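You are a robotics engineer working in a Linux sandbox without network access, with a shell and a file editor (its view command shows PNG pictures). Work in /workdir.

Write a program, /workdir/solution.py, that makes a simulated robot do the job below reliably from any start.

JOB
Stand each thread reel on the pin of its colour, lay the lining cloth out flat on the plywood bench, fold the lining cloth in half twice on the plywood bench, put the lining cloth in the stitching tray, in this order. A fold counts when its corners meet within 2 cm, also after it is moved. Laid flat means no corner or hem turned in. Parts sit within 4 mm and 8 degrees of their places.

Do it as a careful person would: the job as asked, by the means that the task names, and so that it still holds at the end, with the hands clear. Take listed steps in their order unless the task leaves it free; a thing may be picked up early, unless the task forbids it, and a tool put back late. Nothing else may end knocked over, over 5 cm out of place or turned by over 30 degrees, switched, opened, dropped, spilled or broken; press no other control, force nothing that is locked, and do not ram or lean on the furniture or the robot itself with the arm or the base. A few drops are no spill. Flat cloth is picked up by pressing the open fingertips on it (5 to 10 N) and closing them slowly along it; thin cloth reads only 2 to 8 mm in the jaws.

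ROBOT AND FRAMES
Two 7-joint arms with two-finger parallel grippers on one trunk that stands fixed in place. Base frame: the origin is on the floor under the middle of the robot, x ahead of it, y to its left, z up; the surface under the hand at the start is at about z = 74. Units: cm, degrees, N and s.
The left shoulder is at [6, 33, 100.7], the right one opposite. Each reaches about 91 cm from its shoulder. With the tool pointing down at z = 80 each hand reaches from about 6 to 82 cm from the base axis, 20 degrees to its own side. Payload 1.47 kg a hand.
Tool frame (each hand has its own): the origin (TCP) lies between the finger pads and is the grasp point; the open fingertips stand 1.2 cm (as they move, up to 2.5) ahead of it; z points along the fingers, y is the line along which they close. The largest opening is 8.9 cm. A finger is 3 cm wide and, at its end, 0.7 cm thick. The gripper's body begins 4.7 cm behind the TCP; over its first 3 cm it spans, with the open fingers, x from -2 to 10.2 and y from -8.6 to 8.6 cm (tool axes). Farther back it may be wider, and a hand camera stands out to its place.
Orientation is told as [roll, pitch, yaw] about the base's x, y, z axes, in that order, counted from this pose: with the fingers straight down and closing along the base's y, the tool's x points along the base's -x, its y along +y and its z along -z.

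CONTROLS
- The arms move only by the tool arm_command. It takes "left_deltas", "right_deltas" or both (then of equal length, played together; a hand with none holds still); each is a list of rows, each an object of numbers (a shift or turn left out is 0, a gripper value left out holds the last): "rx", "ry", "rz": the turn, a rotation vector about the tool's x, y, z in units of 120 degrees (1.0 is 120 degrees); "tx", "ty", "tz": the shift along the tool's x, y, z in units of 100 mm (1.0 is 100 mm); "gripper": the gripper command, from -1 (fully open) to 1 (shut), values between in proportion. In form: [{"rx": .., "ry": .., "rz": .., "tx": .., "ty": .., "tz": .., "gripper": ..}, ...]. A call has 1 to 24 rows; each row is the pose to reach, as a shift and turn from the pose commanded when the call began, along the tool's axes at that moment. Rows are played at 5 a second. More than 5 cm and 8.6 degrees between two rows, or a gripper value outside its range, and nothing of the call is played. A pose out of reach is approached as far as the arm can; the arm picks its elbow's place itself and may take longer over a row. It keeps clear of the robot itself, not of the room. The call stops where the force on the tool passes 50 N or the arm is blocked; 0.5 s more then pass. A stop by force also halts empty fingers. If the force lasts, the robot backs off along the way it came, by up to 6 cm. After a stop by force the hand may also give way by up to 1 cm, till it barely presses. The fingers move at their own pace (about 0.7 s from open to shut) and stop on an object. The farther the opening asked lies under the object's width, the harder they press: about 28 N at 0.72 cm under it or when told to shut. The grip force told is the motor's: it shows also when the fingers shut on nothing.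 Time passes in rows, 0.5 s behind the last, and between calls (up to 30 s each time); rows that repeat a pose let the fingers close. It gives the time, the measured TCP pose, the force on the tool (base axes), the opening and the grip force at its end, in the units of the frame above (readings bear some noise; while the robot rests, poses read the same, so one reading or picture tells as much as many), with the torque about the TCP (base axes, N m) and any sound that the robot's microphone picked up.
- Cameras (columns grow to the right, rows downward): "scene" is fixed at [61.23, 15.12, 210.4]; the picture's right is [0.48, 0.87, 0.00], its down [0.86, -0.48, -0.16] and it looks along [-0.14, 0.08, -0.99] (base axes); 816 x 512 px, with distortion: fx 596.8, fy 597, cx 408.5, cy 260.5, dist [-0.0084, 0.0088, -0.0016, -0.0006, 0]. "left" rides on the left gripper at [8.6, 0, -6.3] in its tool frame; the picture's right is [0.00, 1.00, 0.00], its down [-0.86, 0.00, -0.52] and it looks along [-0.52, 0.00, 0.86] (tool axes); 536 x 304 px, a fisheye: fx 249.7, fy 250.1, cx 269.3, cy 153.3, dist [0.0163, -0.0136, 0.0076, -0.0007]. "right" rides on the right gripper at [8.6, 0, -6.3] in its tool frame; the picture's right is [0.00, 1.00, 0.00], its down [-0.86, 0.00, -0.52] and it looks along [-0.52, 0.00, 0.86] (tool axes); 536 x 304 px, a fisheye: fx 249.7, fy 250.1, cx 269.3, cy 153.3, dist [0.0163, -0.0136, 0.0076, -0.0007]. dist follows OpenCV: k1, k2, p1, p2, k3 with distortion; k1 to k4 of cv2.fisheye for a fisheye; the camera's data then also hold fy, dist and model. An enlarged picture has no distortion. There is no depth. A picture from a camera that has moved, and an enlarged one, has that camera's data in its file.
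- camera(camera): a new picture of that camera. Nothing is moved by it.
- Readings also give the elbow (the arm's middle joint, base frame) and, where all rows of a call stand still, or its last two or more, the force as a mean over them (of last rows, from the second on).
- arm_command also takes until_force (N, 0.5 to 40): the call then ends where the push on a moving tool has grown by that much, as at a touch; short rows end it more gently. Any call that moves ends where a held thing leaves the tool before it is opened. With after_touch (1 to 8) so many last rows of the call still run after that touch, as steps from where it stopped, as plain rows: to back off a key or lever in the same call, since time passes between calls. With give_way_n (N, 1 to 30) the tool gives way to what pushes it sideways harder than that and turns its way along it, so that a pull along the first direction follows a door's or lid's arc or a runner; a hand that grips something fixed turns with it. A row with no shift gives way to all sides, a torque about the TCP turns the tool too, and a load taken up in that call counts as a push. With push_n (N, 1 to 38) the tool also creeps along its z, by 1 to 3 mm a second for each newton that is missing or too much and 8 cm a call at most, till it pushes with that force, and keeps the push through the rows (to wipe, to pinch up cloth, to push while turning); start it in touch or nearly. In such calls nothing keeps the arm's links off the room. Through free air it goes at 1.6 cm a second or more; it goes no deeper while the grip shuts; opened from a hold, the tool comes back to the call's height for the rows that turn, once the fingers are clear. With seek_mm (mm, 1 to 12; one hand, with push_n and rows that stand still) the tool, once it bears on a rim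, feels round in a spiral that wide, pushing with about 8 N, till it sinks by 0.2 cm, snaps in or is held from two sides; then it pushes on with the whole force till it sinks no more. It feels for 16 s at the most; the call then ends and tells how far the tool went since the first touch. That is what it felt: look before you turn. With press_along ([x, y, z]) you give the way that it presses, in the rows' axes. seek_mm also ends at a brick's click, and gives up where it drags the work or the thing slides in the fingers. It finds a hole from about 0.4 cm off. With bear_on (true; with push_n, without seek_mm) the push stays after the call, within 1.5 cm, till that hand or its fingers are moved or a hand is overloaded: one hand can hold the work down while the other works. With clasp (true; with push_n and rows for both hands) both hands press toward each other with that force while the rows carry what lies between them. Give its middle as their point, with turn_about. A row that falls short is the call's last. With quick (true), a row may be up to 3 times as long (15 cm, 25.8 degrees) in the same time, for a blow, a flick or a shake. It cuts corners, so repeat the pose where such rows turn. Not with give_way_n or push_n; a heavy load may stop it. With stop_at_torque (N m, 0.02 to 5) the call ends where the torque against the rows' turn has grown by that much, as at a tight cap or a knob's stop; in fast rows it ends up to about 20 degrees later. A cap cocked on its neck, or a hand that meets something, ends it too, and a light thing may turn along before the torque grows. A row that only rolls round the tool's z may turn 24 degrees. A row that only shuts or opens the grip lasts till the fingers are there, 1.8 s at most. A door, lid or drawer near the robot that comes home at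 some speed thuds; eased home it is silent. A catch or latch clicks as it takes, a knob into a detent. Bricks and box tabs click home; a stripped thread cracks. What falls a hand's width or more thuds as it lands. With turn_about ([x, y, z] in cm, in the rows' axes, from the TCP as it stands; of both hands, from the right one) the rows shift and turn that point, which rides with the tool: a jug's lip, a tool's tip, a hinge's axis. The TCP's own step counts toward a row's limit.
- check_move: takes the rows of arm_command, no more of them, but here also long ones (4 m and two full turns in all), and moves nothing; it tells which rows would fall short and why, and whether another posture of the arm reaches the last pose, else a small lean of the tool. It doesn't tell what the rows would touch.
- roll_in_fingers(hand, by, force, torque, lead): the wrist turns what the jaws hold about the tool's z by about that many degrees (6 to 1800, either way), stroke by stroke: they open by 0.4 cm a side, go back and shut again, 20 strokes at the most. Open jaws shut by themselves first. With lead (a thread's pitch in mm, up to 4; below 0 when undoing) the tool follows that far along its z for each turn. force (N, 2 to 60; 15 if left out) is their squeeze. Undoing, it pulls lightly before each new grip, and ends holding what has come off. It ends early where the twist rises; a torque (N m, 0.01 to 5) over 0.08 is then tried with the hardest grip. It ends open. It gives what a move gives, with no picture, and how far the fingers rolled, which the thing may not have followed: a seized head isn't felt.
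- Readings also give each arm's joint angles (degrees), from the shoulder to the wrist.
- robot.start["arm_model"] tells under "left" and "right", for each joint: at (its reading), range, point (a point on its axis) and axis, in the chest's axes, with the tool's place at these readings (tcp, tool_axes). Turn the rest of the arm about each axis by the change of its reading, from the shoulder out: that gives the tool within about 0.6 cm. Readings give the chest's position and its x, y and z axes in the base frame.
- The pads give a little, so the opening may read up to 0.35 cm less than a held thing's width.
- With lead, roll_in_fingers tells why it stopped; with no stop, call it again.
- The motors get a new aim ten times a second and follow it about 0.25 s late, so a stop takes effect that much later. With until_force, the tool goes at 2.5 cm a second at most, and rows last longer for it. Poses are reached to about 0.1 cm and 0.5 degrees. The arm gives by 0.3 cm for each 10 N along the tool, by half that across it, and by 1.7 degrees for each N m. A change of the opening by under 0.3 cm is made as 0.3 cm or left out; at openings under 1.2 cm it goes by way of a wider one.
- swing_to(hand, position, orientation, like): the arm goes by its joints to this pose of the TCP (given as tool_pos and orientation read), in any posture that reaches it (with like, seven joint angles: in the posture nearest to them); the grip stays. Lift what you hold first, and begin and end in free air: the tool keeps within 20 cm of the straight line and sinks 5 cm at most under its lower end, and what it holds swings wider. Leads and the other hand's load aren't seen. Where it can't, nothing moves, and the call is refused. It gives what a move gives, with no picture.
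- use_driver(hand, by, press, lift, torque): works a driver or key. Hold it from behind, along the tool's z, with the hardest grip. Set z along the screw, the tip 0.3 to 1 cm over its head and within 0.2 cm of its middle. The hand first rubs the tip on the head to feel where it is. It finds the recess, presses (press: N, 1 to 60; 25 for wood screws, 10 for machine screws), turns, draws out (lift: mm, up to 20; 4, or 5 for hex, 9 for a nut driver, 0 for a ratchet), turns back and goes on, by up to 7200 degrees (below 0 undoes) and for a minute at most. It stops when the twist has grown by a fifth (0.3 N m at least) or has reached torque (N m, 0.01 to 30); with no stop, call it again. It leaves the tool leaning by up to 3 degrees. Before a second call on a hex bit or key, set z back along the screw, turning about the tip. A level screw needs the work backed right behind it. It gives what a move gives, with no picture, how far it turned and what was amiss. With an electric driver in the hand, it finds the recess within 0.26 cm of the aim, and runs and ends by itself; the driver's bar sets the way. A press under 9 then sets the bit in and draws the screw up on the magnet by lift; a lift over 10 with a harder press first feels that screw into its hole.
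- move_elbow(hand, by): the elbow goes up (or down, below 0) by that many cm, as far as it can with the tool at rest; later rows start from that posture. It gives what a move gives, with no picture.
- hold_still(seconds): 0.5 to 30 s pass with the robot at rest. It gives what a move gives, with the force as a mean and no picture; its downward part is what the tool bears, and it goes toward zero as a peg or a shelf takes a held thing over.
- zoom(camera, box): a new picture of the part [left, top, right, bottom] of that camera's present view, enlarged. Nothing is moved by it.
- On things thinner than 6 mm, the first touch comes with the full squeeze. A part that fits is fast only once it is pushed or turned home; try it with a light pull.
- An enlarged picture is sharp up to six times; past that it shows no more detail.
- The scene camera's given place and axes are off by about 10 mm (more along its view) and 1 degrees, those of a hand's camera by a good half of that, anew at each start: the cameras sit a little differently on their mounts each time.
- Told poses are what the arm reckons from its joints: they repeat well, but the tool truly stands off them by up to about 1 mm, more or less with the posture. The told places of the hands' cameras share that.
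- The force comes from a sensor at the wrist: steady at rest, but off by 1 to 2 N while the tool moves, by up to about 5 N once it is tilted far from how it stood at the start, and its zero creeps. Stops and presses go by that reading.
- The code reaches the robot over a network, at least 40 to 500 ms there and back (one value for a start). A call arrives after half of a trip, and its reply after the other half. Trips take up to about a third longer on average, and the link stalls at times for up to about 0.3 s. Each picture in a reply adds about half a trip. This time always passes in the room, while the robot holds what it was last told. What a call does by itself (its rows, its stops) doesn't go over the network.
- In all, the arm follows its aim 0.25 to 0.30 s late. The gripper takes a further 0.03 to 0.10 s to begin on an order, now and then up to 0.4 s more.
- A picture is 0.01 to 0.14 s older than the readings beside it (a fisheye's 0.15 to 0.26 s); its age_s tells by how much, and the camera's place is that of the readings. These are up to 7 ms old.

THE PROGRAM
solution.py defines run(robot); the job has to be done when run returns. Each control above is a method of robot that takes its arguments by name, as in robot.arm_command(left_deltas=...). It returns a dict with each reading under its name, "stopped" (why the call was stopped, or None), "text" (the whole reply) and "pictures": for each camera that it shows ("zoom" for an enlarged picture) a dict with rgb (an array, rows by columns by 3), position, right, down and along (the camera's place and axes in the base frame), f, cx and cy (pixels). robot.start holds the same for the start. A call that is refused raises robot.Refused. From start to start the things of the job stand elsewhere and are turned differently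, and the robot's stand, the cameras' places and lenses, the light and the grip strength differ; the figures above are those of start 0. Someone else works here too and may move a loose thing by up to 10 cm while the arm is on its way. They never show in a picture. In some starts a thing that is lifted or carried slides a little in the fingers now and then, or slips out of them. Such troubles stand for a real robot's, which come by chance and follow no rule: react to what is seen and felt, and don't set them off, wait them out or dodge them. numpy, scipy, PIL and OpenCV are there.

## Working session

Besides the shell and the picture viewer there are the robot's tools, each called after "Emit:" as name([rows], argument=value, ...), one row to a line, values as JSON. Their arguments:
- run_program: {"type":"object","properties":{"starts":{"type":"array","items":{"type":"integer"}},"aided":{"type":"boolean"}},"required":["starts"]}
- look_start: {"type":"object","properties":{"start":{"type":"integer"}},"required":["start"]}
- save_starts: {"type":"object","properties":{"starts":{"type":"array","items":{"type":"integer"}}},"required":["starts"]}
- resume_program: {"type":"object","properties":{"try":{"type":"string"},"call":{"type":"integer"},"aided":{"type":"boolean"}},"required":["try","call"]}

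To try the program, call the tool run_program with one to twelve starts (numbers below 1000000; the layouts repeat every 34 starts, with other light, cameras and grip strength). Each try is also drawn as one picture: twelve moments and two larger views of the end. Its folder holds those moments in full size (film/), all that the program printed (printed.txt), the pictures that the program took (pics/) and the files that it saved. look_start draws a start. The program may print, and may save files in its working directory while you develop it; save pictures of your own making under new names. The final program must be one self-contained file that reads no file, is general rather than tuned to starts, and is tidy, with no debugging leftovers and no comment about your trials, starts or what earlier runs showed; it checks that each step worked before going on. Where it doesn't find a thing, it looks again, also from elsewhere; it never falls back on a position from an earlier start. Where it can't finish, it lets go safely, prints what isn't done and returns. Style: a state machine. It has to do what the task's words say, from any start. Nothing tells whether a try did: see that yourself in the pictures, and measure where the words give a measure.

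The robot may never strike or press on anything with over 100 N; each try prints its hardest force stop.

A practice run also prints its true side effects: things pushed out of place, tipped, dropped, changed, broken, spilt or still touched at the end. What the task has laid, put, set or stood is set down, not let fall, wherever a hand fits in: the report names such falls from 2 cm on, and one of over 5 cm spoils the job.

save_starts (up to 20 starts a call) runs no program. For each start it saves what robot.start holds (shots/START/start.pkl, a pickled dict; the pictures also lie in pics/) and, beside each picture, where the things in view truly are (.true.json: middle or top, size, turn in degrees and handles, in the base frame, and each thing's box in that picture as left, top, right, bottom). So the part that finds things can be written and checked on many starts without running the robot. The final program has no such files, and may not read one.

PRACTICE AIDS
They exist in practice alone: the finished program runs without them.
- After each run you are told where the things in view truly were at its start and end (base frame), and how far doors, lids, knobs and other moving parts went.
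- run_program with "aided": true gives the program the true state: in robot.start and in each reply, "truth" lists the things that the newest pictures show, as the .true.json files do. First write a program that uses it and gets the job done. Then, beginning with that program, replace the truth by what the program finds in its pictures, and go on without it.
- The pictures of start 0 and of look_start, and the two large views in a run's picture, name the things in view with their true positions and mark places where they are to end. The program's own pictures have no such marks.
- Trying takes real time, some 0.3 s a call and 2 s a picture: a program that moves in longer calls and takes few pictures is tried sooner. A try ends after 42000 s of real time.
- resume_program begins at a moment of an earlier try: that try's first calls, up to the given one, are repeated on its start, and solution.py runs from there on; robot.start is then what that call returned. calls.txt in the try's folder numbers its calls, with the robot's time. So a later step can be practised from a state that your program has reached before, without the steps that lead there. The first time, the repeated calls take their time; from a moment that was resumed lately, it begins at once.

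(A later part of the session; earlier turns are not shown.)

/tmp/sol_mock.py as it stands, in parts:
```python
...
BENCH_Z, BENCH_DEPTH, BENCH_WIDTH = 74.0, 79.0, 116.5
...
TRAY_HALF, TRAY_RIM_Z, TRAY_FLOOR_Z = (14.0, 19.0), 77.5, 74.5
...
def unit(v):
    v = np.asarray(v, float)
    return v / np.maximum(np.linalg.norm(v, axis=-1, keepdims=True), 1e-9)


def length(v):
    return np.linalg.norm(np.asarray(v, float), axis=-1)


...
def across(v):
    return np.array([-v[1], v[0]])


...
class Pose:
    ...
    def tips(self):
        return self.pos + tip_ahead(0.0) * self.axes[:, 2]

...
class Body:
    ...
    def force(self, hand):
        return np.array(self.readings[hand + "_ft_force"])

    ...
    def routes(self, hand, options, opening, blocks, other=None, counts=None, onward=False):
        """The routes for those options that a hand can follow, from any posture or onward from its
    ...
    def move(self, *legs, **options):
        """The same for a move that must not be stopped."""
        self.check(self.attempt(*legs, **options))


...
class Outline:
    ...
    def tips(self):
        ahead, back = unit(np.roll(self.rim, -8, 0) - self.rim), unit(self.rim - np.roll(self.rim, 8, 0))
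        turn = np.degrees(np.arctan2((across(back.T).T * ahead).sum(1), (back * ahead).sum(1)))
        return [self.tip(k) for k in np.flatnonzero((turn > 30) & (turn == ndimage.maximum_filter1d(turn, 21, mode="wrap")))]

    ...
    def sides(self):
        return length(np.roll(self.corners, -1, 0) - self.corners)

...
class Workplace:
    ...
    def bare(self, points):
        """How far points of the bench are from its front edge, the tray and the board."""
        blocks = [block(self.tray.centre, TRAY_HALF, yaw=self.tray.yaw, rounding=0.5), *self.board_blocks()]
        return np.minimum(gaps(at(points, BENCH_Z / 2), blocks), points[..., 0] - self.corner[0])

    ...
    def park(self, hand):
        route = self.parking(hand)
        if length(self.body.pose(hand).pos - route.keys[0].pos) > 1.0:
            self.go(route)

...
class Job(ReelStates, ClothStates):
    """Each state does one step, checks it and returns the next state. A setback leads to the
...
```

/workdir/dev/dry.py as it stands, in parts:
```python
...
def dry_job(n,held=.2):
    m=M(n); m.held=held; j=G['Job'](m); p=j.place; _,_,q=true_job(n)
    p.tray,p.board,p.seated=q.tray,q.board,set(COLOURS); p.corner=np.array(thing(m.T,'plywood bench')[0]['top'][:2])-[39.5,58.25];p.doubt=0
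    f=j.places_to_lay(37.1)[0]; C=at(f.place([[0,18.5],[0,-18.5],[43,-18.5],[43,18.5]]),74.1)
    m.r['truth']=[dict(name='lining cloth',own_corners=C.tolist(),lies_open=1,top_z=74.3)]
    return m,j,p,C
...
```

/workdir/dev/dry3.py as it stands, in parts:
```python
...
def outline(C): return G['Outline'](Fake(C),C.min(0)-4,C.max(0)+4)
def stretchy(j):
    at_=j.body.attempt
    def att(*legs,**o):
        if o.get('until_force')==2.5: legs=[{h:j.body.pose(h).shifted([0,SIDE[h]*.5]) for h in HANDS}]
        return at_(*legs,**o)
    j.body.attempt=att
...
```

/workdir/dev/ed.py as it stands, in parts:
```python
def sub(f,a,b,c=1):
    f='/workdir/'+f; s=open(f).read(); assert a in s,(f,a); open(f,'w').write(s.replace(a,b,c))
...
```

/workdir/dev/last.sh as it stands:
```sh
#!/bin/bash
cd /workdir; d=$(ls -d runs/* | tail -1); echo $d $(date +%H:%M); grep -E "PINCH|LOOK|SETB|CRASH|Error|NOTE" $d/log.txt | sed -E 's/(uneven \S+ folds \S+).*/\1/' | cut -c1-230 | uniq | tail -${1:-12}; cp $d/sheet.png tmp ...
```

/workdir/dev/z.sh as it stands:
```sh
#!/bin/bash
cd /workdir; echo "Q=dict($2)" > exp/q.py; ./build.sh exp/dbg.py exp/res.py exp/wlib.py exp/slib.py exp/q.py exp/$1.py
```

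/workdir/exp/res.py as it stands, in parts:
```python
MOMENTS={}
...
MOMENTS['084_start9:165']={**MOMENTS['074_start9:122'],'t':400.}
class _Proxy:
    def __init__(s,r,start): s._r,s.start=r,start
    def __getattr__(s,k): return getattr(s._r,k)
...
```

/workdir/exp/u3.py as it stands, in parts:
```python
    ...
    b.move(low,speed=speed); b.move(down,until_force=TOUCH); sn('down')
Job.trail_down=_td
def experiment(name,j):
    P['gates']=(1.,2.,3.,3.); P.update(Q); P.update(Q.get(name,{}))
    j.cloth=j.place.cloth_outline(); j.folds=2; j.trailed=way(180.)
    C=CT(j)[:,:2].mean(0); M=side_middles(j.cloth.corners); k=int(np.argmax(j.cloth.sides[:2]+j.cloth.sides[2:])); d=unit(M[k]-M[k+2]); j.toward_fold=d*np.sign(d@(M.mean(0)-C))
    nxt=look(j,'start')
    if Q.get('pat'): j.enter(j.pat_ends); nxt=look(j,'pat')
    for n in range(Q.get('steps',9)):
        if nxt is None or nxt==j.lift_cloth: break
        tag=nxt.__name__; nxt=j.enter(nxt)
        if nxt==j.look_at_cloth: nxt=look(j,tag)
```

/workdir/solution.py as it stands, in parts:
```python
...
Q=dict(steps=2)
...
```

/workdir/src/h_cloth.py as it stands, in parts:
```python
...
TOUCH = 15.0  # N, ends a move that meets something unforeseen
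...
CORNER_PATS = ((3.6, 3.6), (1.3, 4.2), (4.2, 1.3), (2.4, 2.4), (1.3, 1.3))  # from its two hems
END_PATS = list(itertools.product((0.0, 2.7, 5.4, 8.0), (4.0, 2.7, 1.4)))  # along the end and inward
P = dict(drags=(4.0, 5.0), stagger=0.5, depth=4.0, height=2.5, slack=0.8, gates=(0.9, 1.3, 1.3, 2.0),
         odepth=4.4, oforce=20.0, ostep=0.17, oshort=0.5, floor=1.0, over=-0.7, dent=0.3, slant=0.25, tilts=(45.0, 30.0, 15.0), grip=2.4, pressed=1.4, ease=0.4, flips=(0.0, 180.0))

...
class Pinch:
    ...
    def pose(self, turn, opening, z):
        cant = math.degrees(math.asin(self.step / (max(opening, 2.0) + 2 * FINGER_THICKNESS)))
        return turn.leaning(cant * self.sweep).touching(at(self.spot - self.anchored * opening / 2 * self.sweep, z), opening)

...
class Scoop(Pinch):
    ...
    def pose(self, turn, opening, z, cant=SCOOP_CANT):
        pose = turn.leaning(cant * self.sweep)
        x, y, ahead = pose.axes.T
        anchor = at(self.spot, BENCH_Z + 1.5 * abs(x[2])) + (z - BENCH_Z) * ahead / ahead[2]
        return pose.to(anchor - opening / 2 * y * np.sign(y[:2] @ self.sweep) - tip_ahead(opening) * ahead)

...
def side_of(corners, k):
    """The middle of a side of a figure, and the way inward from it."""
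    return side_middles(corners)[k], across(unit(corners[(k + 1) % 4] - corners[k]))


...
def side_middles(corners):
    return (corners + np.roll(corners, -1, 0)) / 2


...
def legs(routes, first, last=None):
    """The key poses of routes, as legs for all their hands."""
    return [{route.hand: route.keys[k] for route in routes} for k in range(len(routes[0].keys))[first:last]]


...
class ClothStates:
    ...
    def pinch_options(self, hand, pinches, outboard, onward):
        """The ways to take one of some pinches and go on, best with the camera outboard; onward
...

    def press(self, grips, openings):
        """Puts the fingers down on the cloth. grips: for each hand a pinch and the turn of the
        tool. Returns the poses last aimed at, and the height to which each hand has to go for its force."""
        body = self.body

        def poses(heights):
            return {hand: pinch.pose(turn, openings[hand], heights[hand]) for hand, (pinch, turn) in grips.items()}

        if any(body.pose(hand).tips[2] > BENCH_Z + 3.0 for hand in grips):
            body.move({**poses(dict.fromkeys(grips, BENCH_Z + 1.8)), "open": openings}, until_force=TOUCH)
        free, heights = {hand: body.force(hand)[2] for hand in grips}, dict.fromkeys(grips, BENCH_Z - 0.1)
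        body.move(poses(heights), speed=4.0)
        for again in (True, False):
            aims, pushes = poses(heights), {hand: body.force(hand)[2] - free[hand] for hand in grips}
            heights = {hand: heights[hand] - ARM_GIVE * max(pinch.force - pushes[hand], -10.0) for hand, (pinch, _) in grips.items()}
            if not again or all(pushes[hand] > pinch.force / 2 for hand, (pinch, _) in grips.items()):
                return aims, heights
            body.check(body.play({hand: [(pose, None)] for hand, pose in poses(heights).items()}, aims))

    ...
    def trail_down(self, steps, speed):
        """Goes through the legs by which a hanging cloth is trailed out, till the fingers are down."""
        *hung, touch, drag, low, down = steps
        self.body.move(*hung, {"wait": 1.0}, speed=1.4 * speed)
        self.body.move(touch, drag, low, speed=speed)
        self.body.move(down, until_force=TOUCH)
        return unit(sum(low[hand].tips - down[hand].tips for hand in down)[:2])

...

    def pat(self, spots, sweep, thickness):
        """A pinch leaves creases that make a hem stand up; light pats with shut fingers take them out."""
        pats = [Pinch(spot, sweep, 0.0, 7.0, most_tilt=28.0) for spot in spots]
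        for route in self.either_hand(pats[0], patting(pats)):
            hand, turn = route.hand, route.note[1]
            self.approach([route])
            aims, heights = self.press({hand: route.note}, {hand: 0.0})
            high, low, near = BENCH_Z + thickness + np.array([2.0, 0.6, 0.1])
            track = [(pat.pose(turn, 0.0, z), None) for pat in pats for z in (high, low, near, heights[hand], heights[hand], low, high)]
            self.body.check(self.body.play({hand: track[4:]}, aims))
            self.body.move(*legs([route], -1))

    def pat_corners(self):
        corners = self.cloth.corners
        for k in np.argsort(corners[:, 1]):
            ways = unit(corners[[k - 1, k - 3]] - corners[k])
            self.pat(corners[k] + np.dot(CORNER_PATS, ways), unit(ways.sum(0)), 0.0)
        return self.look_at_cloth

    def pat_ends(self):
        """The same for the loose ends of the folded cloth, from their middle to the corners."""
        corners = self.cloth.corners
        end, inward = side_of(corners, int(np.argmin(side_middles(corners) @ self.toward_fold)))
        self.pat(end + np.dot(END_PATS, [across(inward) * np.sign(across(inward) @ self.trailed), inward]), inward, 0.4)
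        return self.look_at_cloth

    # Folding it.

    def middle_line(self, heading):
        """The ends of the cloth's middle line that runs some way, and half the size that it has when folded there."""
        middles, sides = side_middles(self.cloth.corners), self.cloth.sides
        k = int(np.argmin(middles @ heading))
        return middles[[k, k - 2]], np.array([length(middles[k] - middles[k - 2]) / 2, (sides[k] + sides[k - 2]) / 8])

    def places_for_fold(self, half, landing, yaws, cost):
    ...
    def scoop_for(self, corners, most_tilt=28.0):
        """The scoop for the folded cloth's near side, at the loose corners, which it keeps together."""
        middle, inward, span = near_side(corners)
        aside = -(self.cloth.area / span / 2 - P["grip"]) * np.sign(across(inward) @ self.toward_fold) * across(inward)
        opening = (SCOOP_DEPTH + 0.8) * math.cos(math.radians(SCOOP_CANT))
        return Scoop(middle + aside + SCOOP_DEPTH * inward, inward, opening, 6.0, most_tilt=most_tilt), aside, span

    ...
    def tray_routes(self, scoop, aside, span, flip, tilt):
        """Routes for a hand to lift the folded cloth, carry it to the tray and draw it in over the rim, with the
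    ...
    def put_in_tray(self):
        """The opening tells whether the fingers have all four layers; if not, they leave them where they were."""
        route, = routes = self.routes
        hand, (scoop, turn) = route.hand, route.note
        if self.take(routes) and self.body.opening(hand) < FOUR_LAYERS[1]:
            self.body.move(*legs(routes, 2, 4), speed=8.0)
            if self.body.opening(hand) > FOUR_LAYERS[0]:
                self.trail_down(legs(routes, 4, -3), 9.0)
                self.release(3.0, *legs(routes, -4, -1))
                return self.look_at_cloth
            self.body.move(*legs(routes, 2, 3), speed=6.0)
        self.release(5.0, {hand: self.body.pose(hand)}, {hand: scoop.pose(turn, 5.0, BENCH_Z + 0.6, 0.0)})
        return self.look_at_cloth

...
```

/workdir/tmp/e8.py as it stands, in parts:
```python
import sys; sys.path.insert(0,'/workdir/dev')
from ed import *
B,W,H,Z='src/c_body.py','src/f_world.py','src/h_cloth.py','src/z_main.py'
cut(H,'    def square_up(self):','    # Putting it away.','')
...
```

```bash
cd /workdir && cat tmp/m1 tmp/m2 | sed -E 's/ room[0-9.]+//g; s/ \| pat[lr]+\([0-9]+s\)//' | cut -c1-300; grep -n "def ground" -A8 src/f_world.py; grep -n "def cloth_outline" -A32 src/f_world.py; cat src/e_outline.py
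```

```text
0 | 20 | f1D n3 [34. 39.]/98 free1(1s) | f2 -14 l l7 L31 s6 | p[-0. -2.]o8 | p[-0. -2.]o8 | p[-3.  8.]o8 | D l l0 T45 sw-161 L0 s0 (47s) | f2 14 l l7 L31 s4 | p[-6. 15.]o8 | p[ -2. -23.]o0 | D l l7 T45 sw109 L7 s0 (183s)
1 | 20 | f1D n1 [33. 11.]/90 free3(1s) | f2 14 l l0 L30 s6 | p[-4. 16.]o8 | D r l7 T30 sw-128 L31 s4 (3s) | f2 -14 l l7 L31 s6 | p[ -4. -18.]o8 | D r l0 T45 sw-128 L0 s3 (5s)
2 | 25 | f1D n1 [38.  4.]/90 free3(1s) | f2 14 r l0 L30 s6 | p[-4. 18.]o8 | D r l7 T45 sw31 L7 s0 (3s) | f2 -14 l l7 L31 s6 | p[ -4. -18.]o8 | D r l0 T45 sw-59 L15 s3 (3s)
3 | 20 | f1D n1 [33.  9.]/90 free3(1s) | f2 -14 l l7 L31 s6 | p[ -4. -18.]o8 | D r l7 T30 sw-68 L17 s3 (4s) | f2 14 l l0 L15 s6 | p[-4. 18.]o8 | D r l7 T30 sw22 L7 s0 (4s)
4 | 25 | f1D n1 [40. 18.]/98 free2(1s) | f2 14 l l0 L30 s6 | p[-8. 19.]o0 | p[-1.  2.]o8 | D l l28 T15 sw168 L28 s0 (103s) | f2 -14 l l0 L30 s4 | p[ -4. -31.]o0 | D r l0 T30 sw-102 L0 s0 (4s)
17 | 25 | f1D n1 [38. 10.]/90 free3(1s) | f2 -14 l l7 L31 s6 | p[ -4. -16.]o0 | D r l0 T45 sw-171 L0 s0 (2s) | f2 14 l l0 L15 s3 | p[-4. 14.]o8 | D r l7 T15 sw9 L7 s0 (16s)
18 | 25 | f1D n1 [36.  7.]/90 free1(1s) | f2 14 l l0 L30 s6 | p[-2.  8.]o8 | D r l7 T15 sw63 L7 s0 (7s) | f2 -14 l l7 L31 s4 | p[-2. -8.]o0 | D r l7 T30 sw-117 L7 s0 FLIP(6s)
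19 | 25 | f1D n1 [38. 12.]/90 free3(1s) | f2 -14 l l0 L30 s6 | p[ -4. -16.]o8 | D l l7 T30 sw-68 L17 s3 (3s) | f2 14 l l0 L15 s6 | p[-4. 16.]o8 | D r l7 T45 sw-248 L7 s3 (3s)
20 | 25 | f1D n1 [38.  9.]/90 free3(1s) | f2 -14 l l0 L30 s6 | p[ -4. -16.]o8 | D r l0 T45 sw-107 L0 s0 (2s) | f2 14 l l16 L34 s4 | p[-4. 16.]o8 | D r l7 T45 sw-17 L17 s3 (3s)
21 | 25 | f1D n1 [38. 10.]/90 free3(1s) | f2 -14 l l0 L30 s6 | p[ -4. -16.]o8 | D r l0 T45 sw-139 L0 s3 (2s) | f2 14 l l0 L30 s6 | p[-4. 16.]o8 | D r l7 T45 sw41 L17 s3 (3s)
22 | 25 | f1D n1 [38.  0.]/90 free3(1s) | f2 -14 l l0 L30 s6 | p[ -4. -16.]o8 | D r l0 T45 sw-159 L15 s3 (3s) | f2 14 r l0 L30 s4 | p[-4. 16.]o8 | D r l0 T45 sw21 L0 s3 (3s)
23 | 20 | f1D n1 [32.  3.]/90 free-1(1s) | f2 -14 r l0 L0 s3 | p[ -3. -12.]o0 | D r l0 T45 sw-115 L30 s4 (2s) | f2 -14 r l0 L0 s3 | p[ -3. -12.]o0 | D r l0 T45 sw-115 L30 s4 (2s)
24 | 25 | f1D n1 [38.  2.]/90 free3(1s) | f2 14 r l0 L30 s6 | p[-4. 16.]o8 | D r l7 T45 sw20 L17 s3 (3s) | f2 -14 l l7 L31 s6 | p[ -4. -16.]o8 | D r l0 T45 sw-160 L0 s0 (3s)
25 | 20 | f1D n1 [33.  0.]/90 free3(1s) | f2 14 r l0 L30 s6 | p[-4. 16.]o8 | D r l7 T45 sw-10 L7 s0 FLIP(11s) | f2 -14 l l16 L34 s6 | p[ -4. -16.]o8 | D r l7 T45 sw-190 L7 s0 (4s)
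26 | 25 | f1D n1 [38. 14.]/90 free3(1s) | f2 -14 l l0 L30 s6 | p[ -4. -16.]o8 | D r l7 T30 sw-128 L17 s3 (3s) | f2 14 l l0 L30 s6 | p[-4. 16.]o8 | D r l0 T30 sw52 L0 s3 (4s)
27 | 25 | f1D n1 [38. 10.]/90 free3(1s) | f2 14 l l16 L16 s3 | Setback('NOPUSH [38.  1.]') | f2 14 l l16 L16 s3 | Setback('NOPUSH [38.  1.]')
28 | 20 | f1D n1 [33. 16.]/90 free3(1s) | f2 14 l l0 L30 s6 | p[-1.  6.]o8 | p[ -3. -13.]o8 | D r l0 T45 sw-14 L15 s3 (77s) | f2 -14 l l16 L34 s6 | Setback('NOPUSH [33. 26.]')
38:    def ground(self, xy):
39-        """The height of what a reel stands on at a place."""
40-        if (np.abs(self.tray.local(xy)) < TRAY_HALF).all():
41-            return DISC_Z if self.tray.local(xy)[1] > PIN_ROW - 3.4 else TRAY_FLOOR_Z
42-        on_board = self.board and (np.abs(self.board.local(xy)) < BOARD_HALF).all()
43-        return BENCH_Z + BOARD_THICKNESS if on_board else BENCH_Z
44-
45-    def furniture(self):
46-        """The walls along the bench's left and far edges, the shelf on struts over its far right
239:    def cloth_outline(self):
240-        """The cloth as the scene camera sees it, or a hand's where the shelf is in the way."""
241-        with suppress(NoWay):
242-            self.park("left")
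243-        for hand in reversed(HANDS):
244-            self.park(hand)
245-        grid = Grid(self.bounds[0] - 4.0, self.bounds[1], 0.5)
246-        points = grid.points(BENCH_Z)
247-        scene = self.look("scene")
248-        self.note_tray(scene)
249-        self.note_board(scene)
250-        points = points[largest_patch(cloth_share(scene.tones_at(points)) > 0.5)]
251-        if not len(points):
252-            raise Setback("the lining cloth is not to be seen")
253-        around, middle = points[::5, None] + at(4.0 * spokes(8), 0.0), points.mean(0)
254-        z = self.ground(middle) + CLOTH_THICKNESS
255-        if self.in_tray(middle) and gaps(scene.slid(around, SHELF_Z), self.furniture()).min() < 0:
256-            bay = at(self.tray.place(TRAY_BAY), z)
257-            return Outline(self.look_at(self.nearer_hand(bay), bay, tilt=12.0, distance=38.0), bay - 26.0, bay + 26.0, z)
258-        return Outline(self.look_closer(around), points.min(0) - 4.0, points.max(0) + 4.0, z)


# ---------------------------------------------------------------- seeing the cloth

def cloth_share(seen):
    """From 0 beside the red cloth to 1 on it; a half on its edge."""
    return np.nan_to_num(np.clip(seen[..., 1] / 0.84, 0, 1) * (seen[..., 2] < 0.17 + 0.25 * seen[..., 1]))


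def largest_patch(mask):
    labels, count = ndimage.label(ndimage.binary_opening(mask, iterations=2))
    if not count:
        return labels > 0
    patch = labels == 1 + np.bincount(labels.ravel())[1:].argmax()
    return ndimage.binary_fill_holes(ndimage.binary_dilation(patch, iterations=3, mask=mask))


def fit_line(points):
    """A point of the line through points, its way from first to last, and how far they stray from it."""
    middle = points.mean(0)
    _, spread, axes = np.linalg.svd(points - middle, full_matrices=False)
    return middle, axes[0] * np.sign(axes[0] @ (points[-1] - points[0]) + 1e-9), spread[1] / math.sqrt(len(points))


def crossing(a, a_way, b, b_way):
    return a + a_way * ((b - a) @ across(b_way)) / (a_way @ across(b_way) + 1e-9)


@dataclass
class Tip:
    """A point of the cloth's outline that juts out. ways: along the outline, ahead and back.
    corner: where these would meet. quality: from 0 to 1, how much it looks like a free corner of the cloth."""
    index: int
    point: np.ndarray
    ways: tuple
    corner: np.ndarray
    quality: float


class Outline:
    """The cloth as a view shows it in the plan. rim: points around it, anticlockwise, STEP apart."""

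    STEP = 0.25

    def __init__(self, view, low, high, z=BENCH_Z + CLOTH_THICKNESS):
        self.grid = Grid(low, high, 0.125)
        seen = cv2.GaussianBlur(np.nan_to_num(view.tones_at(self.grid.points(z))), (0, 0), 0.8)
        self.mask = largest_patch(cloth_share(seen) > 0.5)
        self.area = self.mask.sum() * self.grid.cell ** 2
        if self.area < 60.0:
            raise Setback("the lining cloth is not to be seen")
        contours, _ = cv2.findContours(self.mask.astype(np.uint8), cv2.RETR_EXTERNAL, cv2.CHAIN_APPROX_NONE)
        rim = ndimage.gaussian_filter1d(self.grid.place(max(contours, key=len)[:, 0, ::-1]), 1.0, axis=0, mode="wrap")
        run = np.concatenate([[0.0], np.cumsum(length(np.diff(rim, axis=0)))])
        self.rim = np.column_stack([np.interp(np.arange(0.0, run[-1], self.STEP), run, line) for line in rim.T])
        self.depth = ndimage.distance_transform_edt(self.mask) * self.grid.cell
        lightness = seen[..., 0]
        self.creases = np.abs(cv2.GaussianBlur(lightness, (0, 0), 1.0) - cv2.GaussianBlur(lightness, (0, 0), 3.0))

    @property
    def inner_edges(self):
        """The points well inside the rim where a hem or a sharp fold shows."""
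        return self.grid.place(np.argwhere((self.creases > 0.03) & (self.depth > 2.0)))

    def turned_back(self):
        return len(self.inner_edges) * self.grid.cell ** 2 > 6.0

    def stretch(self, index, start, end):
        """The rim's points between two distances along it from a point."""
        steps = np.linspace(start, end, round(abs(end - start) / self.STEP) + 1) / self.STEP
        return self.rim[(index + np.round(steps).astype(int)) % len(self.rim)]

    @cached_property
    def tips(self):
        ahead, back = unit(np.roll(self.rim, -8, 0) - self.rim), unit(self.rim - np.roll(self.rim, 8, 0))
        turn = np.degrees(np.arctan2((across(back.T).T * ahead).sum(1), (back * ahead).sum(1)))
        return [self.tip(k) for k in np.flatnonzero((turn > 30) & (turn == ndimage.maximum_filter1d(turn, 21, mode="wrap")))]

    def tip(self, index):
        (a, ahead, a_stray), (b, back, b_stray) = (fit_line(self.stretch(index, 0.75 * s, 5.0 * s)) for s in (1, -1))
        point = self.rim[index]
        angle = (bearing(back) - bearing(ahead)) % 360
        corner = crossing(a, ahead, b, back)
        blunt = length(corner - point)
        inside = point + Grid((0.0, 0.0), (6.0, 6.0), 0.25).points(0.0)[..., :2] @ np.array([ahead, back])
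        inside = inside[self.grid.read(self.depth, inside) > 0.9]
        creased = np.mean(self.grid.read(self.creases, inside) > 0.02) if len(inside) else 1.0
        quality = (np.interp(angle, (15, 50, 78, 100, 125, 160), (0.5, 0.8, 1.0, 1.0, 0.3, 0.1))
                   * np.interp(blunt, (0.4, 1.2), (1.0, 0.5))
                   * np.interp(a_stray + b_stray, (0.08, 0.3), (1.0, 0.6))
                   * np.interp(creased, (0.02, 0.3), (1.0, 0.6)))
        return Tip(index, point, (ahead, back), corner if blunt < 1.5 else point, float(quality))

    def worth(self, a, b):
        """How likely it is that the cloth falls open when it hangs from two tips: most of all if
        a whole edge runs from the one to the other."""
        apart = length(a.point - b.point)
        run = self.STEP * min((a.index - b.index) % len(self.rim), (b.index - a.index) % len(self.rim))
        whole = max(np.interp(run - side, (-9.0, -1.0, 1.0, 5.0), (0.0, 1.0, 1.0, 0.0)) * weight
                    for side, weight in zip(CLOTH_SIDES, (1.0, 0.85)))
        straight = np.interp(apart / run, (0.82, 0.95, 0.99), (0.0, 0.8, 1.0))
        return (a.quality + b.quality + min(a.quality, b.quality)) * (0.4 + whole * straight) * min(apart / 32.0, 1.0)

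    @cached_property
    def corners(self):
        """Those of the four-sided figure that fits the rim, anticlockwise."""
        corners = cv2.boxPoints(cv2.minAreaRect(self.rim.astype(np.float32))).astype(float)
        for tolerance in (3.0, 1.0):
            sides = []
            for a, b in zip(corners, np.roll(corners, -1, 0)):
                along, off = Frame(a, bearing(b - a)).local(self.rim).T
                near = (np.abs(off) < tolerance) & (along > tolerance) & (along < length(b - a) - tolerance)
                sides.append(fit_line(self.rim[near])[:2] if near.sum() > 20 else (a, unit(b - a)))
            corners = np.array([crossing(*sides[k - 1], *sides[k]) for k in range(4)])
        return corners

    @property
    def sides(self):
        return length(np.roll(self.corners, -1, 0) - self.corners)

    @property
    def unevenness(self):
        """How far the rim and its four-sided figure are apart at the most."""
        figure = self.corners.astype(np.float32)
        return max(max(abs(cv2.pointPolygonTest(figure, tuple(point), True)) for point in self.rim[::2]),
                   length(self.rim[:, None] - self.corners).min(0).max())
```

```bash
cd /workdir && cat > /tmp/e.py <<'E'
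import sys,re; sys.path.insert(0,'/workdir/dev')
from ed import *
f='src/h_cloth.py'
sub(f,'''        if any(body.pose(hand).tips[2] > BENCH_Z + 3.0 for hand in grips):
            body.move({**poses(dict.fromkeys(grips, BENCH_Z + 1.8)), "open": openings}, until_force=TOUCH)
        free, heights = {hand: body.force(hand)[2] for hand in grips}, dict.fromkeys(grips, BENCH_Z - 0.1)
''','''        if any(body.pose(hand).tips[2] > ground + 3.0 for hand in grips):
            body.move({**poses(dict.fromkeys(grips, ground + 1.8)), "open": openings}, until_force=TOUCH)
        free, heights = {hand: body.force(hand)[2] for hand in grips}, dict.fromkeys(grips, ground - 0.1)
''')
sub(f,'def press(self, grips, openings):','def press(self, grips, openings, ground=BENCH_Z):')
sub(f,'''            aims, heights = self.press({hand: route.note}, {hand: 0.0})
            high, low, near = BENCH_Z + thickness + np.array([2.0, 0.6, 0.1])
''','''            aims, heights = self.press({hand: route.note}, {hand: 0.0}, ground)
            high, low, near = ground + 0.1 * 2 ** self.folds + np.array([1.9, 0.5, 0.0])
''')
sub(f,'def pat(self, spots, sweep, thickness):','def pat(self, spots, sweep, ground=BENCH_Z):')
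sub(f,'unit(ways.sum(0)), 0.0)\n','unit(ways.sum(0)))\n')
sub(f,'''        end, inward = side_of(corners, int(np.argmin(side_middles(corners) @ self.toward_fold)))
        self.pat(end + np.dot(END_PATS, [across(inward) * np.sign(across(inward) @ self.trailed), inward]), inward, 0.4)
        return self.look_at_cloth
''','''        end, inward = side_of(corners, int(np.argmin(side_middles(corners) @ self.toward_fold)))
        self.pat(end + np.dot(END_PATS, [across(inward) * np.sign(across(inward) @ self.trailed), inward]), inward)
        return self.look_at_cloth

    def pat_in_tray(self):
        """The same for the corners by which it was carried."""
        corners = self.cloth.corners
        k = int(np.argmin(length(corners - self.routes[0].keys[-1].pos[:2])))
        ways = sorted(unit(corners[[k - 1, k - 3]] - corners[k]), key=lambda along: along @ self.trailed)
        self.pat(corners[k] + np.dot(GRIP_PATS, ways), ways[1], TRAY_FLOOR_Z)
        return self.look_at_cloth
''')
sub(f,'''END_PATS = list(itertools.product((0.0, 2.7, 5.4, 8.0), (4.0, 2.7, 1.4)))  # along the end and inward
''','''END_PATS = list(itertools.product((0.0, 2.7, 5.4, 8.0), (4.0, 2.7, 1.4)))  # along the end and inward
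GRIP_PATS = list(itertools.product((4.4, 1.8), (5.2, 3.9, 2.6, 1.3)))
''')
sub(f,'''                self.trail_down(legs(routes, 4, -3), 9.0)
''','''                self.trail_down(legs(routes, 4, -3), 9.0)
                self.trailed, self.touch_up = unit((route.keys[-5].tips - route.keys[-4].tips)[:2]), self.pat_in_tray
''')
sub('exp/u3.py',"k=int(np.argmax(j.cloth.sides[:2]+j.cloth.sides[2:])); d=unit(M[k]-M[k+2])","k=int(np.argmax(M[:,1]))%2; d=unit(M[k]-M[k+2])")
sub('exp/u3.py',"Job.trail_down=_td","if Q.get('film'): Job.trail_down=_td")
sub('exp/res.py','class _Proxy:',"MOMENTS['086_start9:x']={**MOMENTS['074_start9:122'],'t':470.}\nclass _Proxy:")
E
python /tmp/e.py; ./build.sh exp/dbg.py; cp solution.py /tmp/sol_mock.py;  dev/z.sh u3 "steps=3,pat=1"; cd dev; cat > dry16.py <<'E'
"""map of where a scoop and a tray route exist"""
from why import *
for n in map(int,sys.argv[1:]):
  m,j,p,C0=dry_job(n,.3); stretchy(j); x=p.corner[0]-1.4; park(p); P=G['P']
  print(n,p.corner,p.tray,p.board)
  for s in(1,-1):
    out=[]
    for y in range(-30,46,6):
        C=G['rectangle']((x,min(y,y-s*18.5)),(x+21.5,max(y,y-s*18.5))); j.toward_fold=np.array([0,-s]); j.cloth=outline(C)
        free=p.bare(np.maximum(j.cloth.rim,p.corner+[1.,0.])).min()
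        if free<-.5: out.append(f'{y}:blocked'); continue
        sc=j.scoop_for(j.cloth.corners,16.); t=time.process_time()
        grips=''.join(h[0] for h in G['HANDS'] if j.pinch_options(h,[sc[0]],G['way'](0.),lambda *a:[(0.,[])]))
        r=''
        if grips:
            for how in itertools.product(P['flips'],(45.,15.)):
                R=j.tray_routes(*sc,*how)
                if R: r=f'{R[0].hand[0]}{"F" if how[0] else ""}{how[1]:.0f}'; break
        out.append(f'{y}:{grips}>{r}')
    print('  ends',s,*out,flush=True)
E
export SOL=/tmp/sol_mock.py OMP_NUM_THREADS=1 OPENBLAS_NUM_THREADS=1; (timeout 900 python dry16.py 5 27 0 > ../tmp/m1 2>&1 &); (timeout 900 python dry16.py 29 28 4 > ../tmp/m2 2>&1 &)
```

```text
(no output)
```

Emit:
resume_program(try="084_start9", call=165, aided=true)

```text
start 9: the program ran to its end; ended at 507 s after 47 calls; force stops 0; side effects: none; picture: runs/087_start9/film.png
truly, at the start (base frame, cm): stitching tray middle [55.5, -36.1, 76.7], turned 106.0 degrees; thread reel middle [40.3, 48.7, 76.8], turned 136.0 degrees; thread reel middle [60.4, 38.8, 76.8], turned 157.0 degrees; thread reel middle [43.8, 34.9, 77.7], turned -94.0 degrees; thread reel middle [50.0, 34.4, 77.7], turned -94.0 degrees; thread reel middle [37.8, 26.0, 76.8], turned 85.0 degrees; lining cloth middle [52.6, 5.1, 76.2], its own corners [[56.8, 11.5, 74.1], [63.7, 3.3, 74.8], [47.3, -6.2, 74.1], [41.2, 14.5, 74.1]], 27% lying open; plywood bench top [64.5, -4.3, 74.0], turned -90.0 degrees; stitching tray top [58.9, -35.1, 74.5], turned 106.0 degrees; reel board middle [43.8, 34.9, 74.4], turned -94.0 degrees
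truly, at the end (base frame, cm): stitching tray middle [55.5, -36.1, 76.7], turned 106.0 degrees; thread reel middle [40.3, 48.7, 76.8], turned 136.0 degrees; thread reel middle [60.4, 38.8, 76.8], turned 157.0 degrees; thread reel middle [43.8, 34.9, 77.7], turned -94.0 degrees; thread reel middle [50.0, 34.4, 77.7], turned -94.0 degrees; thread reel middle [58.0, 45.5, 76.8], turned 111.0 degrees; lining cloth middle [32.0, -6.3, 74.2], its own corners [[24.9, 4.5, 74.2], [24.8, 5.0, 74.1], [23.9, 4.0, 75.6], [24.6, 4.5, 74.4]], 26% lying open; plywood bench top [64.5, -4.3, 74.0], turned -90.0 degrees; stitching tray top [58.9, -35.1, 74.5], turned 106.0 degrees; reel board middle [43.8, 34.9, 74.4], turned -94.0 degrees
```

```bash
cd /workdir && dev/last.sh 30; cat tmp/m1 tmp/m2 | cut -c1-330
```

```text
runs/087_start9 07:04
  LOOK #4 area 409 sides [18.61 21.18 19.28 21.54] uneven 0.7 folds 2
NOTE start S 1.8 23.8,4.3,74.3 23.9,4.9,74.2 23.7,4.1,75.8 24.1,5.0,74.6 75.8 [8.01, 3.52]
  LOOK #17 area 410 sides [18.61 21.31 19.23 21.59] uneven 0.7 folds 2
NOTE pat S 1.3 23.9,4.4,74.3 24.0,4.9,74.2 23.5,4.3,75.2 24.2,5.1,74.6 75.3 [0.0, 3.52]
  PINCH right spot [27.33  2.91] in -1 ridge True open 4.51052457977236 F 6.0 h89 lean [0. 0.] -> w 0.64
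  LOOK #32 area 418 sides [18.48 21.96 19.83 21.37] uneven 1.1 folds 2
NOTE put_in_tray S 2.1 25.4,5.7,74.2 25.2,6.2,74.1 24.4,5.2,75.8 25.1,5.8,74.5 75.8 [0.0, 4.99]
  LOOK #42 area 411 sides [18.44 21.45 19.85 21.18] uneven 1.1 folds 2
NOTE push_to_edge S 2.0 24.9,4.5,74.2 24.8,5.0,74.1 23.9,4.0,75.6 24.6,4.5,74.4 75.8 [7.96, 4.99]
5 [ 20.   -57.55] Frame(centre=array([ 68.5, -28.2]), yaw=44.0) Frame(centre=array([39.4, 39.8]), yaw=2.0)
  ends 1 -30:l> -24:l> -18:l> -12:lr> -6:lr> 0:lr> 6:lr> 12:lr> 18:lr> 24:r> 30:r> 36:blocked 42:blocked
  ends -1 -30:l> -24:l> -18:lr> -12:lr> -6:lr> 0:lr> 6:lr> 12:lr> 18:blocked 24:blocked 30:blocked 36:blocked 42:blocked
27 [ 25.   -62.55] Frame(centre=array([ 54.3, -25.5]), yaw=89.0) Frame(centre=array([42.4, 36.6]), yaw=1.0)
  ends 1 -30:blocked -24:blocked -18:blocked -12:blocked -6:blocked 0:blocked 6:blocked 12:lr>r45 18:r>r45 24:r>r15 30:r> 36:blocked 42:blocked
  ends -1 -30:blocked -24:blocked -18:blocked -12:blocked -6:lr>r45 0:lr>r45 6:lr>r15 12:r> 18:blocked 24:blocked 30:blocked 36:blocked 42:r>
0 [ 20.   -27.55] Frame(centre=array([53.3,  0.9]), yaw=-153.0) Frame(centre=array([39.7, 68. ]), yaw=-6.0)
  ends 1 -30:l> -24:l> -18:l> -12:lr>rF15 -6:lr>r45 0:blocked 6:blocked 12:blocked 18:blocked 24:blocked 30:blocked 36:r> 42:r>
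  ends -1 -30:l> -24:l> -18:blocked -12:blocked -6:blocked 0:blocked 6:blocked 12:blocked 18:r> 24:r> 30:r> 36:r> 42:r>
29 [ 20.   -57.55] Frame(centre=array([ 54.1, -30.9]), yaw=-40.0) Frame(centre=array([40.7, 38.8]), yaw=-14.0)
  ends 1 -30:blocked -24:blocked -18:blocked -12:blocked -6:lr>r45 0:lr>r45 6:lr>r45 12:lr>r45 18:lr> 24:r> 30:r> 36:blocked 42:blocked
  ends -1 -30:blocked -24:l> -18:lr>r15 -12:lr>r15 -6:lr>r15 0:lr>r15 6:lr>r15 12:lr> 18:blocked 24:blocked 30:blocked 36:blocked 42:blocked
28 [ 20.   -52.55] Frame(centre=array([ 60.8, -24.4]), yaw=76.0) Frame(centre=array([41.7, 43.9]), yaw=-7.0)
  ends 1 -30:blocked -24:blocked -18:blocked -12:blocked -6:lr> 0:lr> 6:lr> 12:lr> 18:lr> 24:r> 30:r> 36:r> 42:blocked
  ends -1 -30:blocked -24:l> -18:lr>r45 -12:lr>r45 -6:lr>r45 0:lr> 6:lr> 12:lr> 18:r> 24:blocked 30:blocked 36:blocked 42:blocked
4 [ 25.   -52.55] Frame(centre=array([ 66.6, -16.8]), yaw=-94.0) Frame(centre=array([46.5, 45. ]), yaw=3.0)
  ends 1 -30:l> -24:l> -18:l> -12:lr>l45 -6:lr>r45 0:lr>r45 6:lr>r45 12:lr>r45 18:lr>r15 24:r>r15 30:r> 36:r> 42:blocked
  ends -1 -30:l> -24:l> -18:lr>r45 -12:lr>l45 -6:lr>l45 0:lr>l45 6:lr>l45 12:lr>r45 18:r>r45 24:blocked 30:blocked 36:blocked 42:blocked
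```

View /workdir/tmp/a.png

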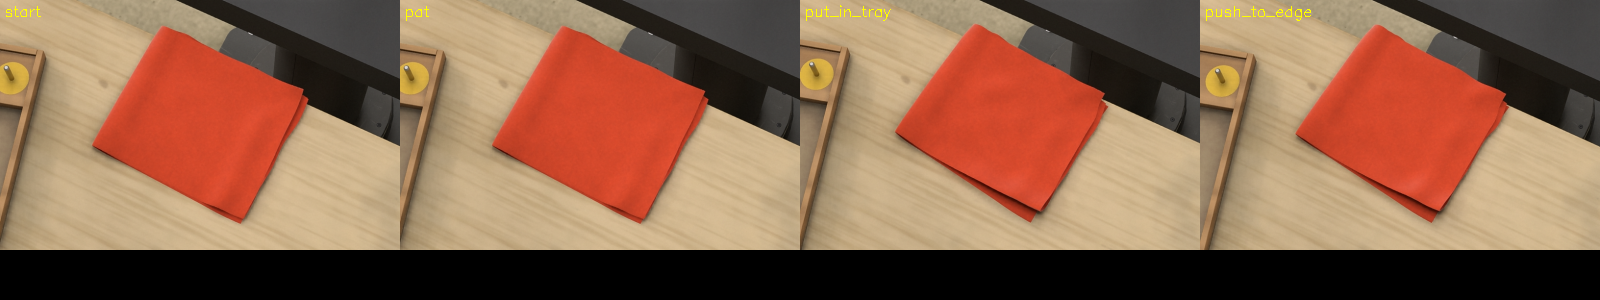

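```bash
cd /workdir && sed -n '/STATE put_in_tray/,/LOOK/p' runs/087_start9/log.txt | grep -v "zoom\|camera" | cut -c1-170 | head -40; sed -n '/STATE put_in_tray/,/LOOK/p' runs/086_start9/log.txt | grep -v "zoom\|camera" | cut -c1-170 | head -14
```

```text
STATE put_in_tray
  #19 [448.7s real 101 cpu 3] swing  R [ 41.67 -33.71  96.34] h19 l[  4. -11.] w3.52 F[ 0.2 -0.1 -0.3] T[ 0.03 -0.01 -0.01] dq 64 off 0.3
  #20 [451.2s real 103 cpu 3] swing  R [24.33  2.93 91.01] h89 l[20. -1.] w3.52 F[ 0.2 -0.2  0. ] T[ 0.02  0.03 -0.01] dq 64 off 1.0
  #21 [452.7s real 104 cpu 3] arm_c  R [24.44  2.97 82.41] h89 l[20.  0.] w4.51 F[ 0.   0.1 -0.5] T[-0.03 -0.04 -0.01]
      C 23.9,4.4,74.3 24.0,4.9,74.2 23.5,4.3,75.2 24.2,5.1,74.6 0.26 75.3
  #22 [456.6s real 107 cpu 3] arm_c {'until_force': 15.0} R [23.86  3.06 77.29] h89 l[20. -0.] w4.51 F[ 0.  -0.4 -0.2] T[-0.02  0.04 -0.  ]
      C 23.9,4.4,74.3 24.0,4.9,74.2 23.5,4.3,75.2 24.2,5.1,74.6 0.26 75.3
  #23 [458.2s real 109 cpu 3] arm_c  R [24.42  3.07 75.6 ] h89 l[20. -0.] w4.6 F[-1.4 -2.5  8. ] T[-0.25 -0.    0.04]
      C 24.0,4.5,74.2 24.1,5.0,74.1 23.7,4.4,75.1 24.3,5.2,74.6 0.26 75.3
  #24 [469.5s real 148 cpu 3] arm_c  R [26.68  2.96 77.13] h89 l[0. 0.] w0.64 F[-0.6 -1.7  6.5] T[-0.09 -0.03  0.03]
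      C 25.9,4.4,74.1 25.8,5.2,74.1 26.9,4.1,76.8 26.8,4.8,75.2 0.26 76.8
  PINCH right spot [27.33  2.91] in -1 ridge True open 4.51052457977236 F 6.0 h89 lean [0. 0.] -> w 0.64
  #25 [471.4s real 155 cpu 3] arm_c  R [27.76  1.58 81.48] h75 l[ 3. 13.] w0.15 F[ 0.2 -0.4 -0.1] T[ 0.05  0.05 -0.02]
      C 25.7,4.6,75.1 25.4,5.3,74.2 28.0,2.8,81.5 28.3,4.0,79.1 0.26 81.5
  #26 [473.2s real 162 cpu 3] arm_c  R [27.4   2.86 77.04] h89 l[-0. -0.] w0.15 F[ 0.3 -1.6  3.9] T[-0.05  0.03  0.01]
      C 25.4,5.6,74.1 25.2,6.1,74.0 27.4,4.1,76.8 27.4,4.8,74.6 0.26 77.1
  #27 [475.6s real 170 cpu 3] arm_c  R [24.76  3.01 76.76] h89 l[-0.  0.] w4.99 F[ 0.2 -0.2 -0.2] T[ 0.01  0.05 -0.  ]
      C 25.4,5.7,74.2 25.2,6.2,74.1 24.3,5.0,75.9 25.1,5.7,74.6 0.26 75.9
  #28 [478.3s real 174 cpu 3] arm_c  R [24.79  2.88 90.99] h89 l[-0.  0.] w4.99 F[ 0.1  0.1 -0.3] T[0.02 0.01 0.  ]
      C 25.4,5.7,74.2 25.2,6.2,74.1 24.4,5.2,75.8 25.1,5.8,74.5 0.27 75.8
STATE look_at_cloth
  #29 [480.5s real 176 cpu 3] swing  R [ 41.68 -32.58  96.64] h22 l[-0. -1.] w4.99 F[-0.1 -0.1 -0.1] T[ 0.01  0.03 -0.01] dq 52 off 0.8
  #30 [482.8s real 177 cpu 3] swing  R [ 20.91 -58.91 101.  ] h-45 l[ 0. -0.] w4.99 F[ 0.  -0.5  0. ] T[ 0.06 -0.06  0.  ] dq 51 off 1.9
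  LOOK #32 area 418 sides [18.48 21.96 19.83 21.37] uneven 1.1 folds 2 stuck 0 (0.27, [[25.4, 5.7, 74.2], [25.2, 6.2, 74.1], [24.4, 5.2, 75.8], [25.1, 5.8, 74.5]])
STATE put_in_tray
  #6 [410.6s real 11 cpu 2] swing  R [ 41.66 -33.54  96.3 ] h20 l[  4. -11.] w3.52 F[ 0.  -0.1 -0.2] T[0.03 0.04 0.01] dq 64 off 0.2
  #7 [413.0s real 12 cpu 2] swing  R [24.34  2.98 91.04] h89 l[20. -0.] w3.52 F[ 0.  -0.3 -0.2] T[-0.01  0.05 -0.02] dq 64 off 0.9
  #8 [414.4s real 13 cpu 2] arm_c  R [24.37  2.81 82.4 ] h89 l[20. -0.] w4.51 F[ 0.   0.2 -0.1] T[-0.01 -0.03 -0.01]
      C 23.8,4.3,74.3 23.9,4.9,74.2 23.7,4.1,75.8 24.1,5.0,74.6 0.26 75.8
  #9 [417.4s real 15 cpu 2] arm_c {'until_force': 15.0} R [23.77  2.86 77.22] h89 l[20. -0.] w4.51 F[ 0.3 -0.1 -0.1] T[ 0.02 -0.01 -0.01]
      C 23.8,4.3,74.3 23.9,4.9,74.2 23.7,4.1,75.8 24.1,5.0,74.6 0.26 75.8
  #10 [418.9s real 18 cpu 2] arm_c  R [24.42  3.08 75.64] h89 l[20. -0.] w4.55 F[-1.6 -1.8  6.1] T[-0.22 -0.03  0.02]
      C 24.1,4.6,74.3 24.1,5.1,74.2 24.0,4.4,75.7 24.4,5.3,74.6 0.26 75.7
  #11 [435.1s real 92 cpu 2] arm_c  R [26.57  2.93 76.91] h89 l[-0.  0.] w0.35 F[-0.2 -0.1 -0.1] T[-0.01  0.04 -0.  ]
      C 26.5,4.3,76.1 26.5,4.8,75.9 26.7,4.2,77.8 26.6,5.1,76.1 0.25 77.8
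  PINCH right spot [27.28  2.84] in -1 ridge True open 4.51052457977236 F 6.0 h89 lean [0. 0.] -> w 0.35
  #12 [437.2s real 105 cpu 2] arm_c  R [27.8   1.49 81.7 ] h76 l[ 4. 13.] w0.35 F[-0.2  0.3 -0.2] T[-0.03 -0.    0.  ]
      C 28.1,3.0,81.2 28.2,3.5,81.1 28.1,2.4,82.8 28.4,3.7,81.4 0.23 82.8
```

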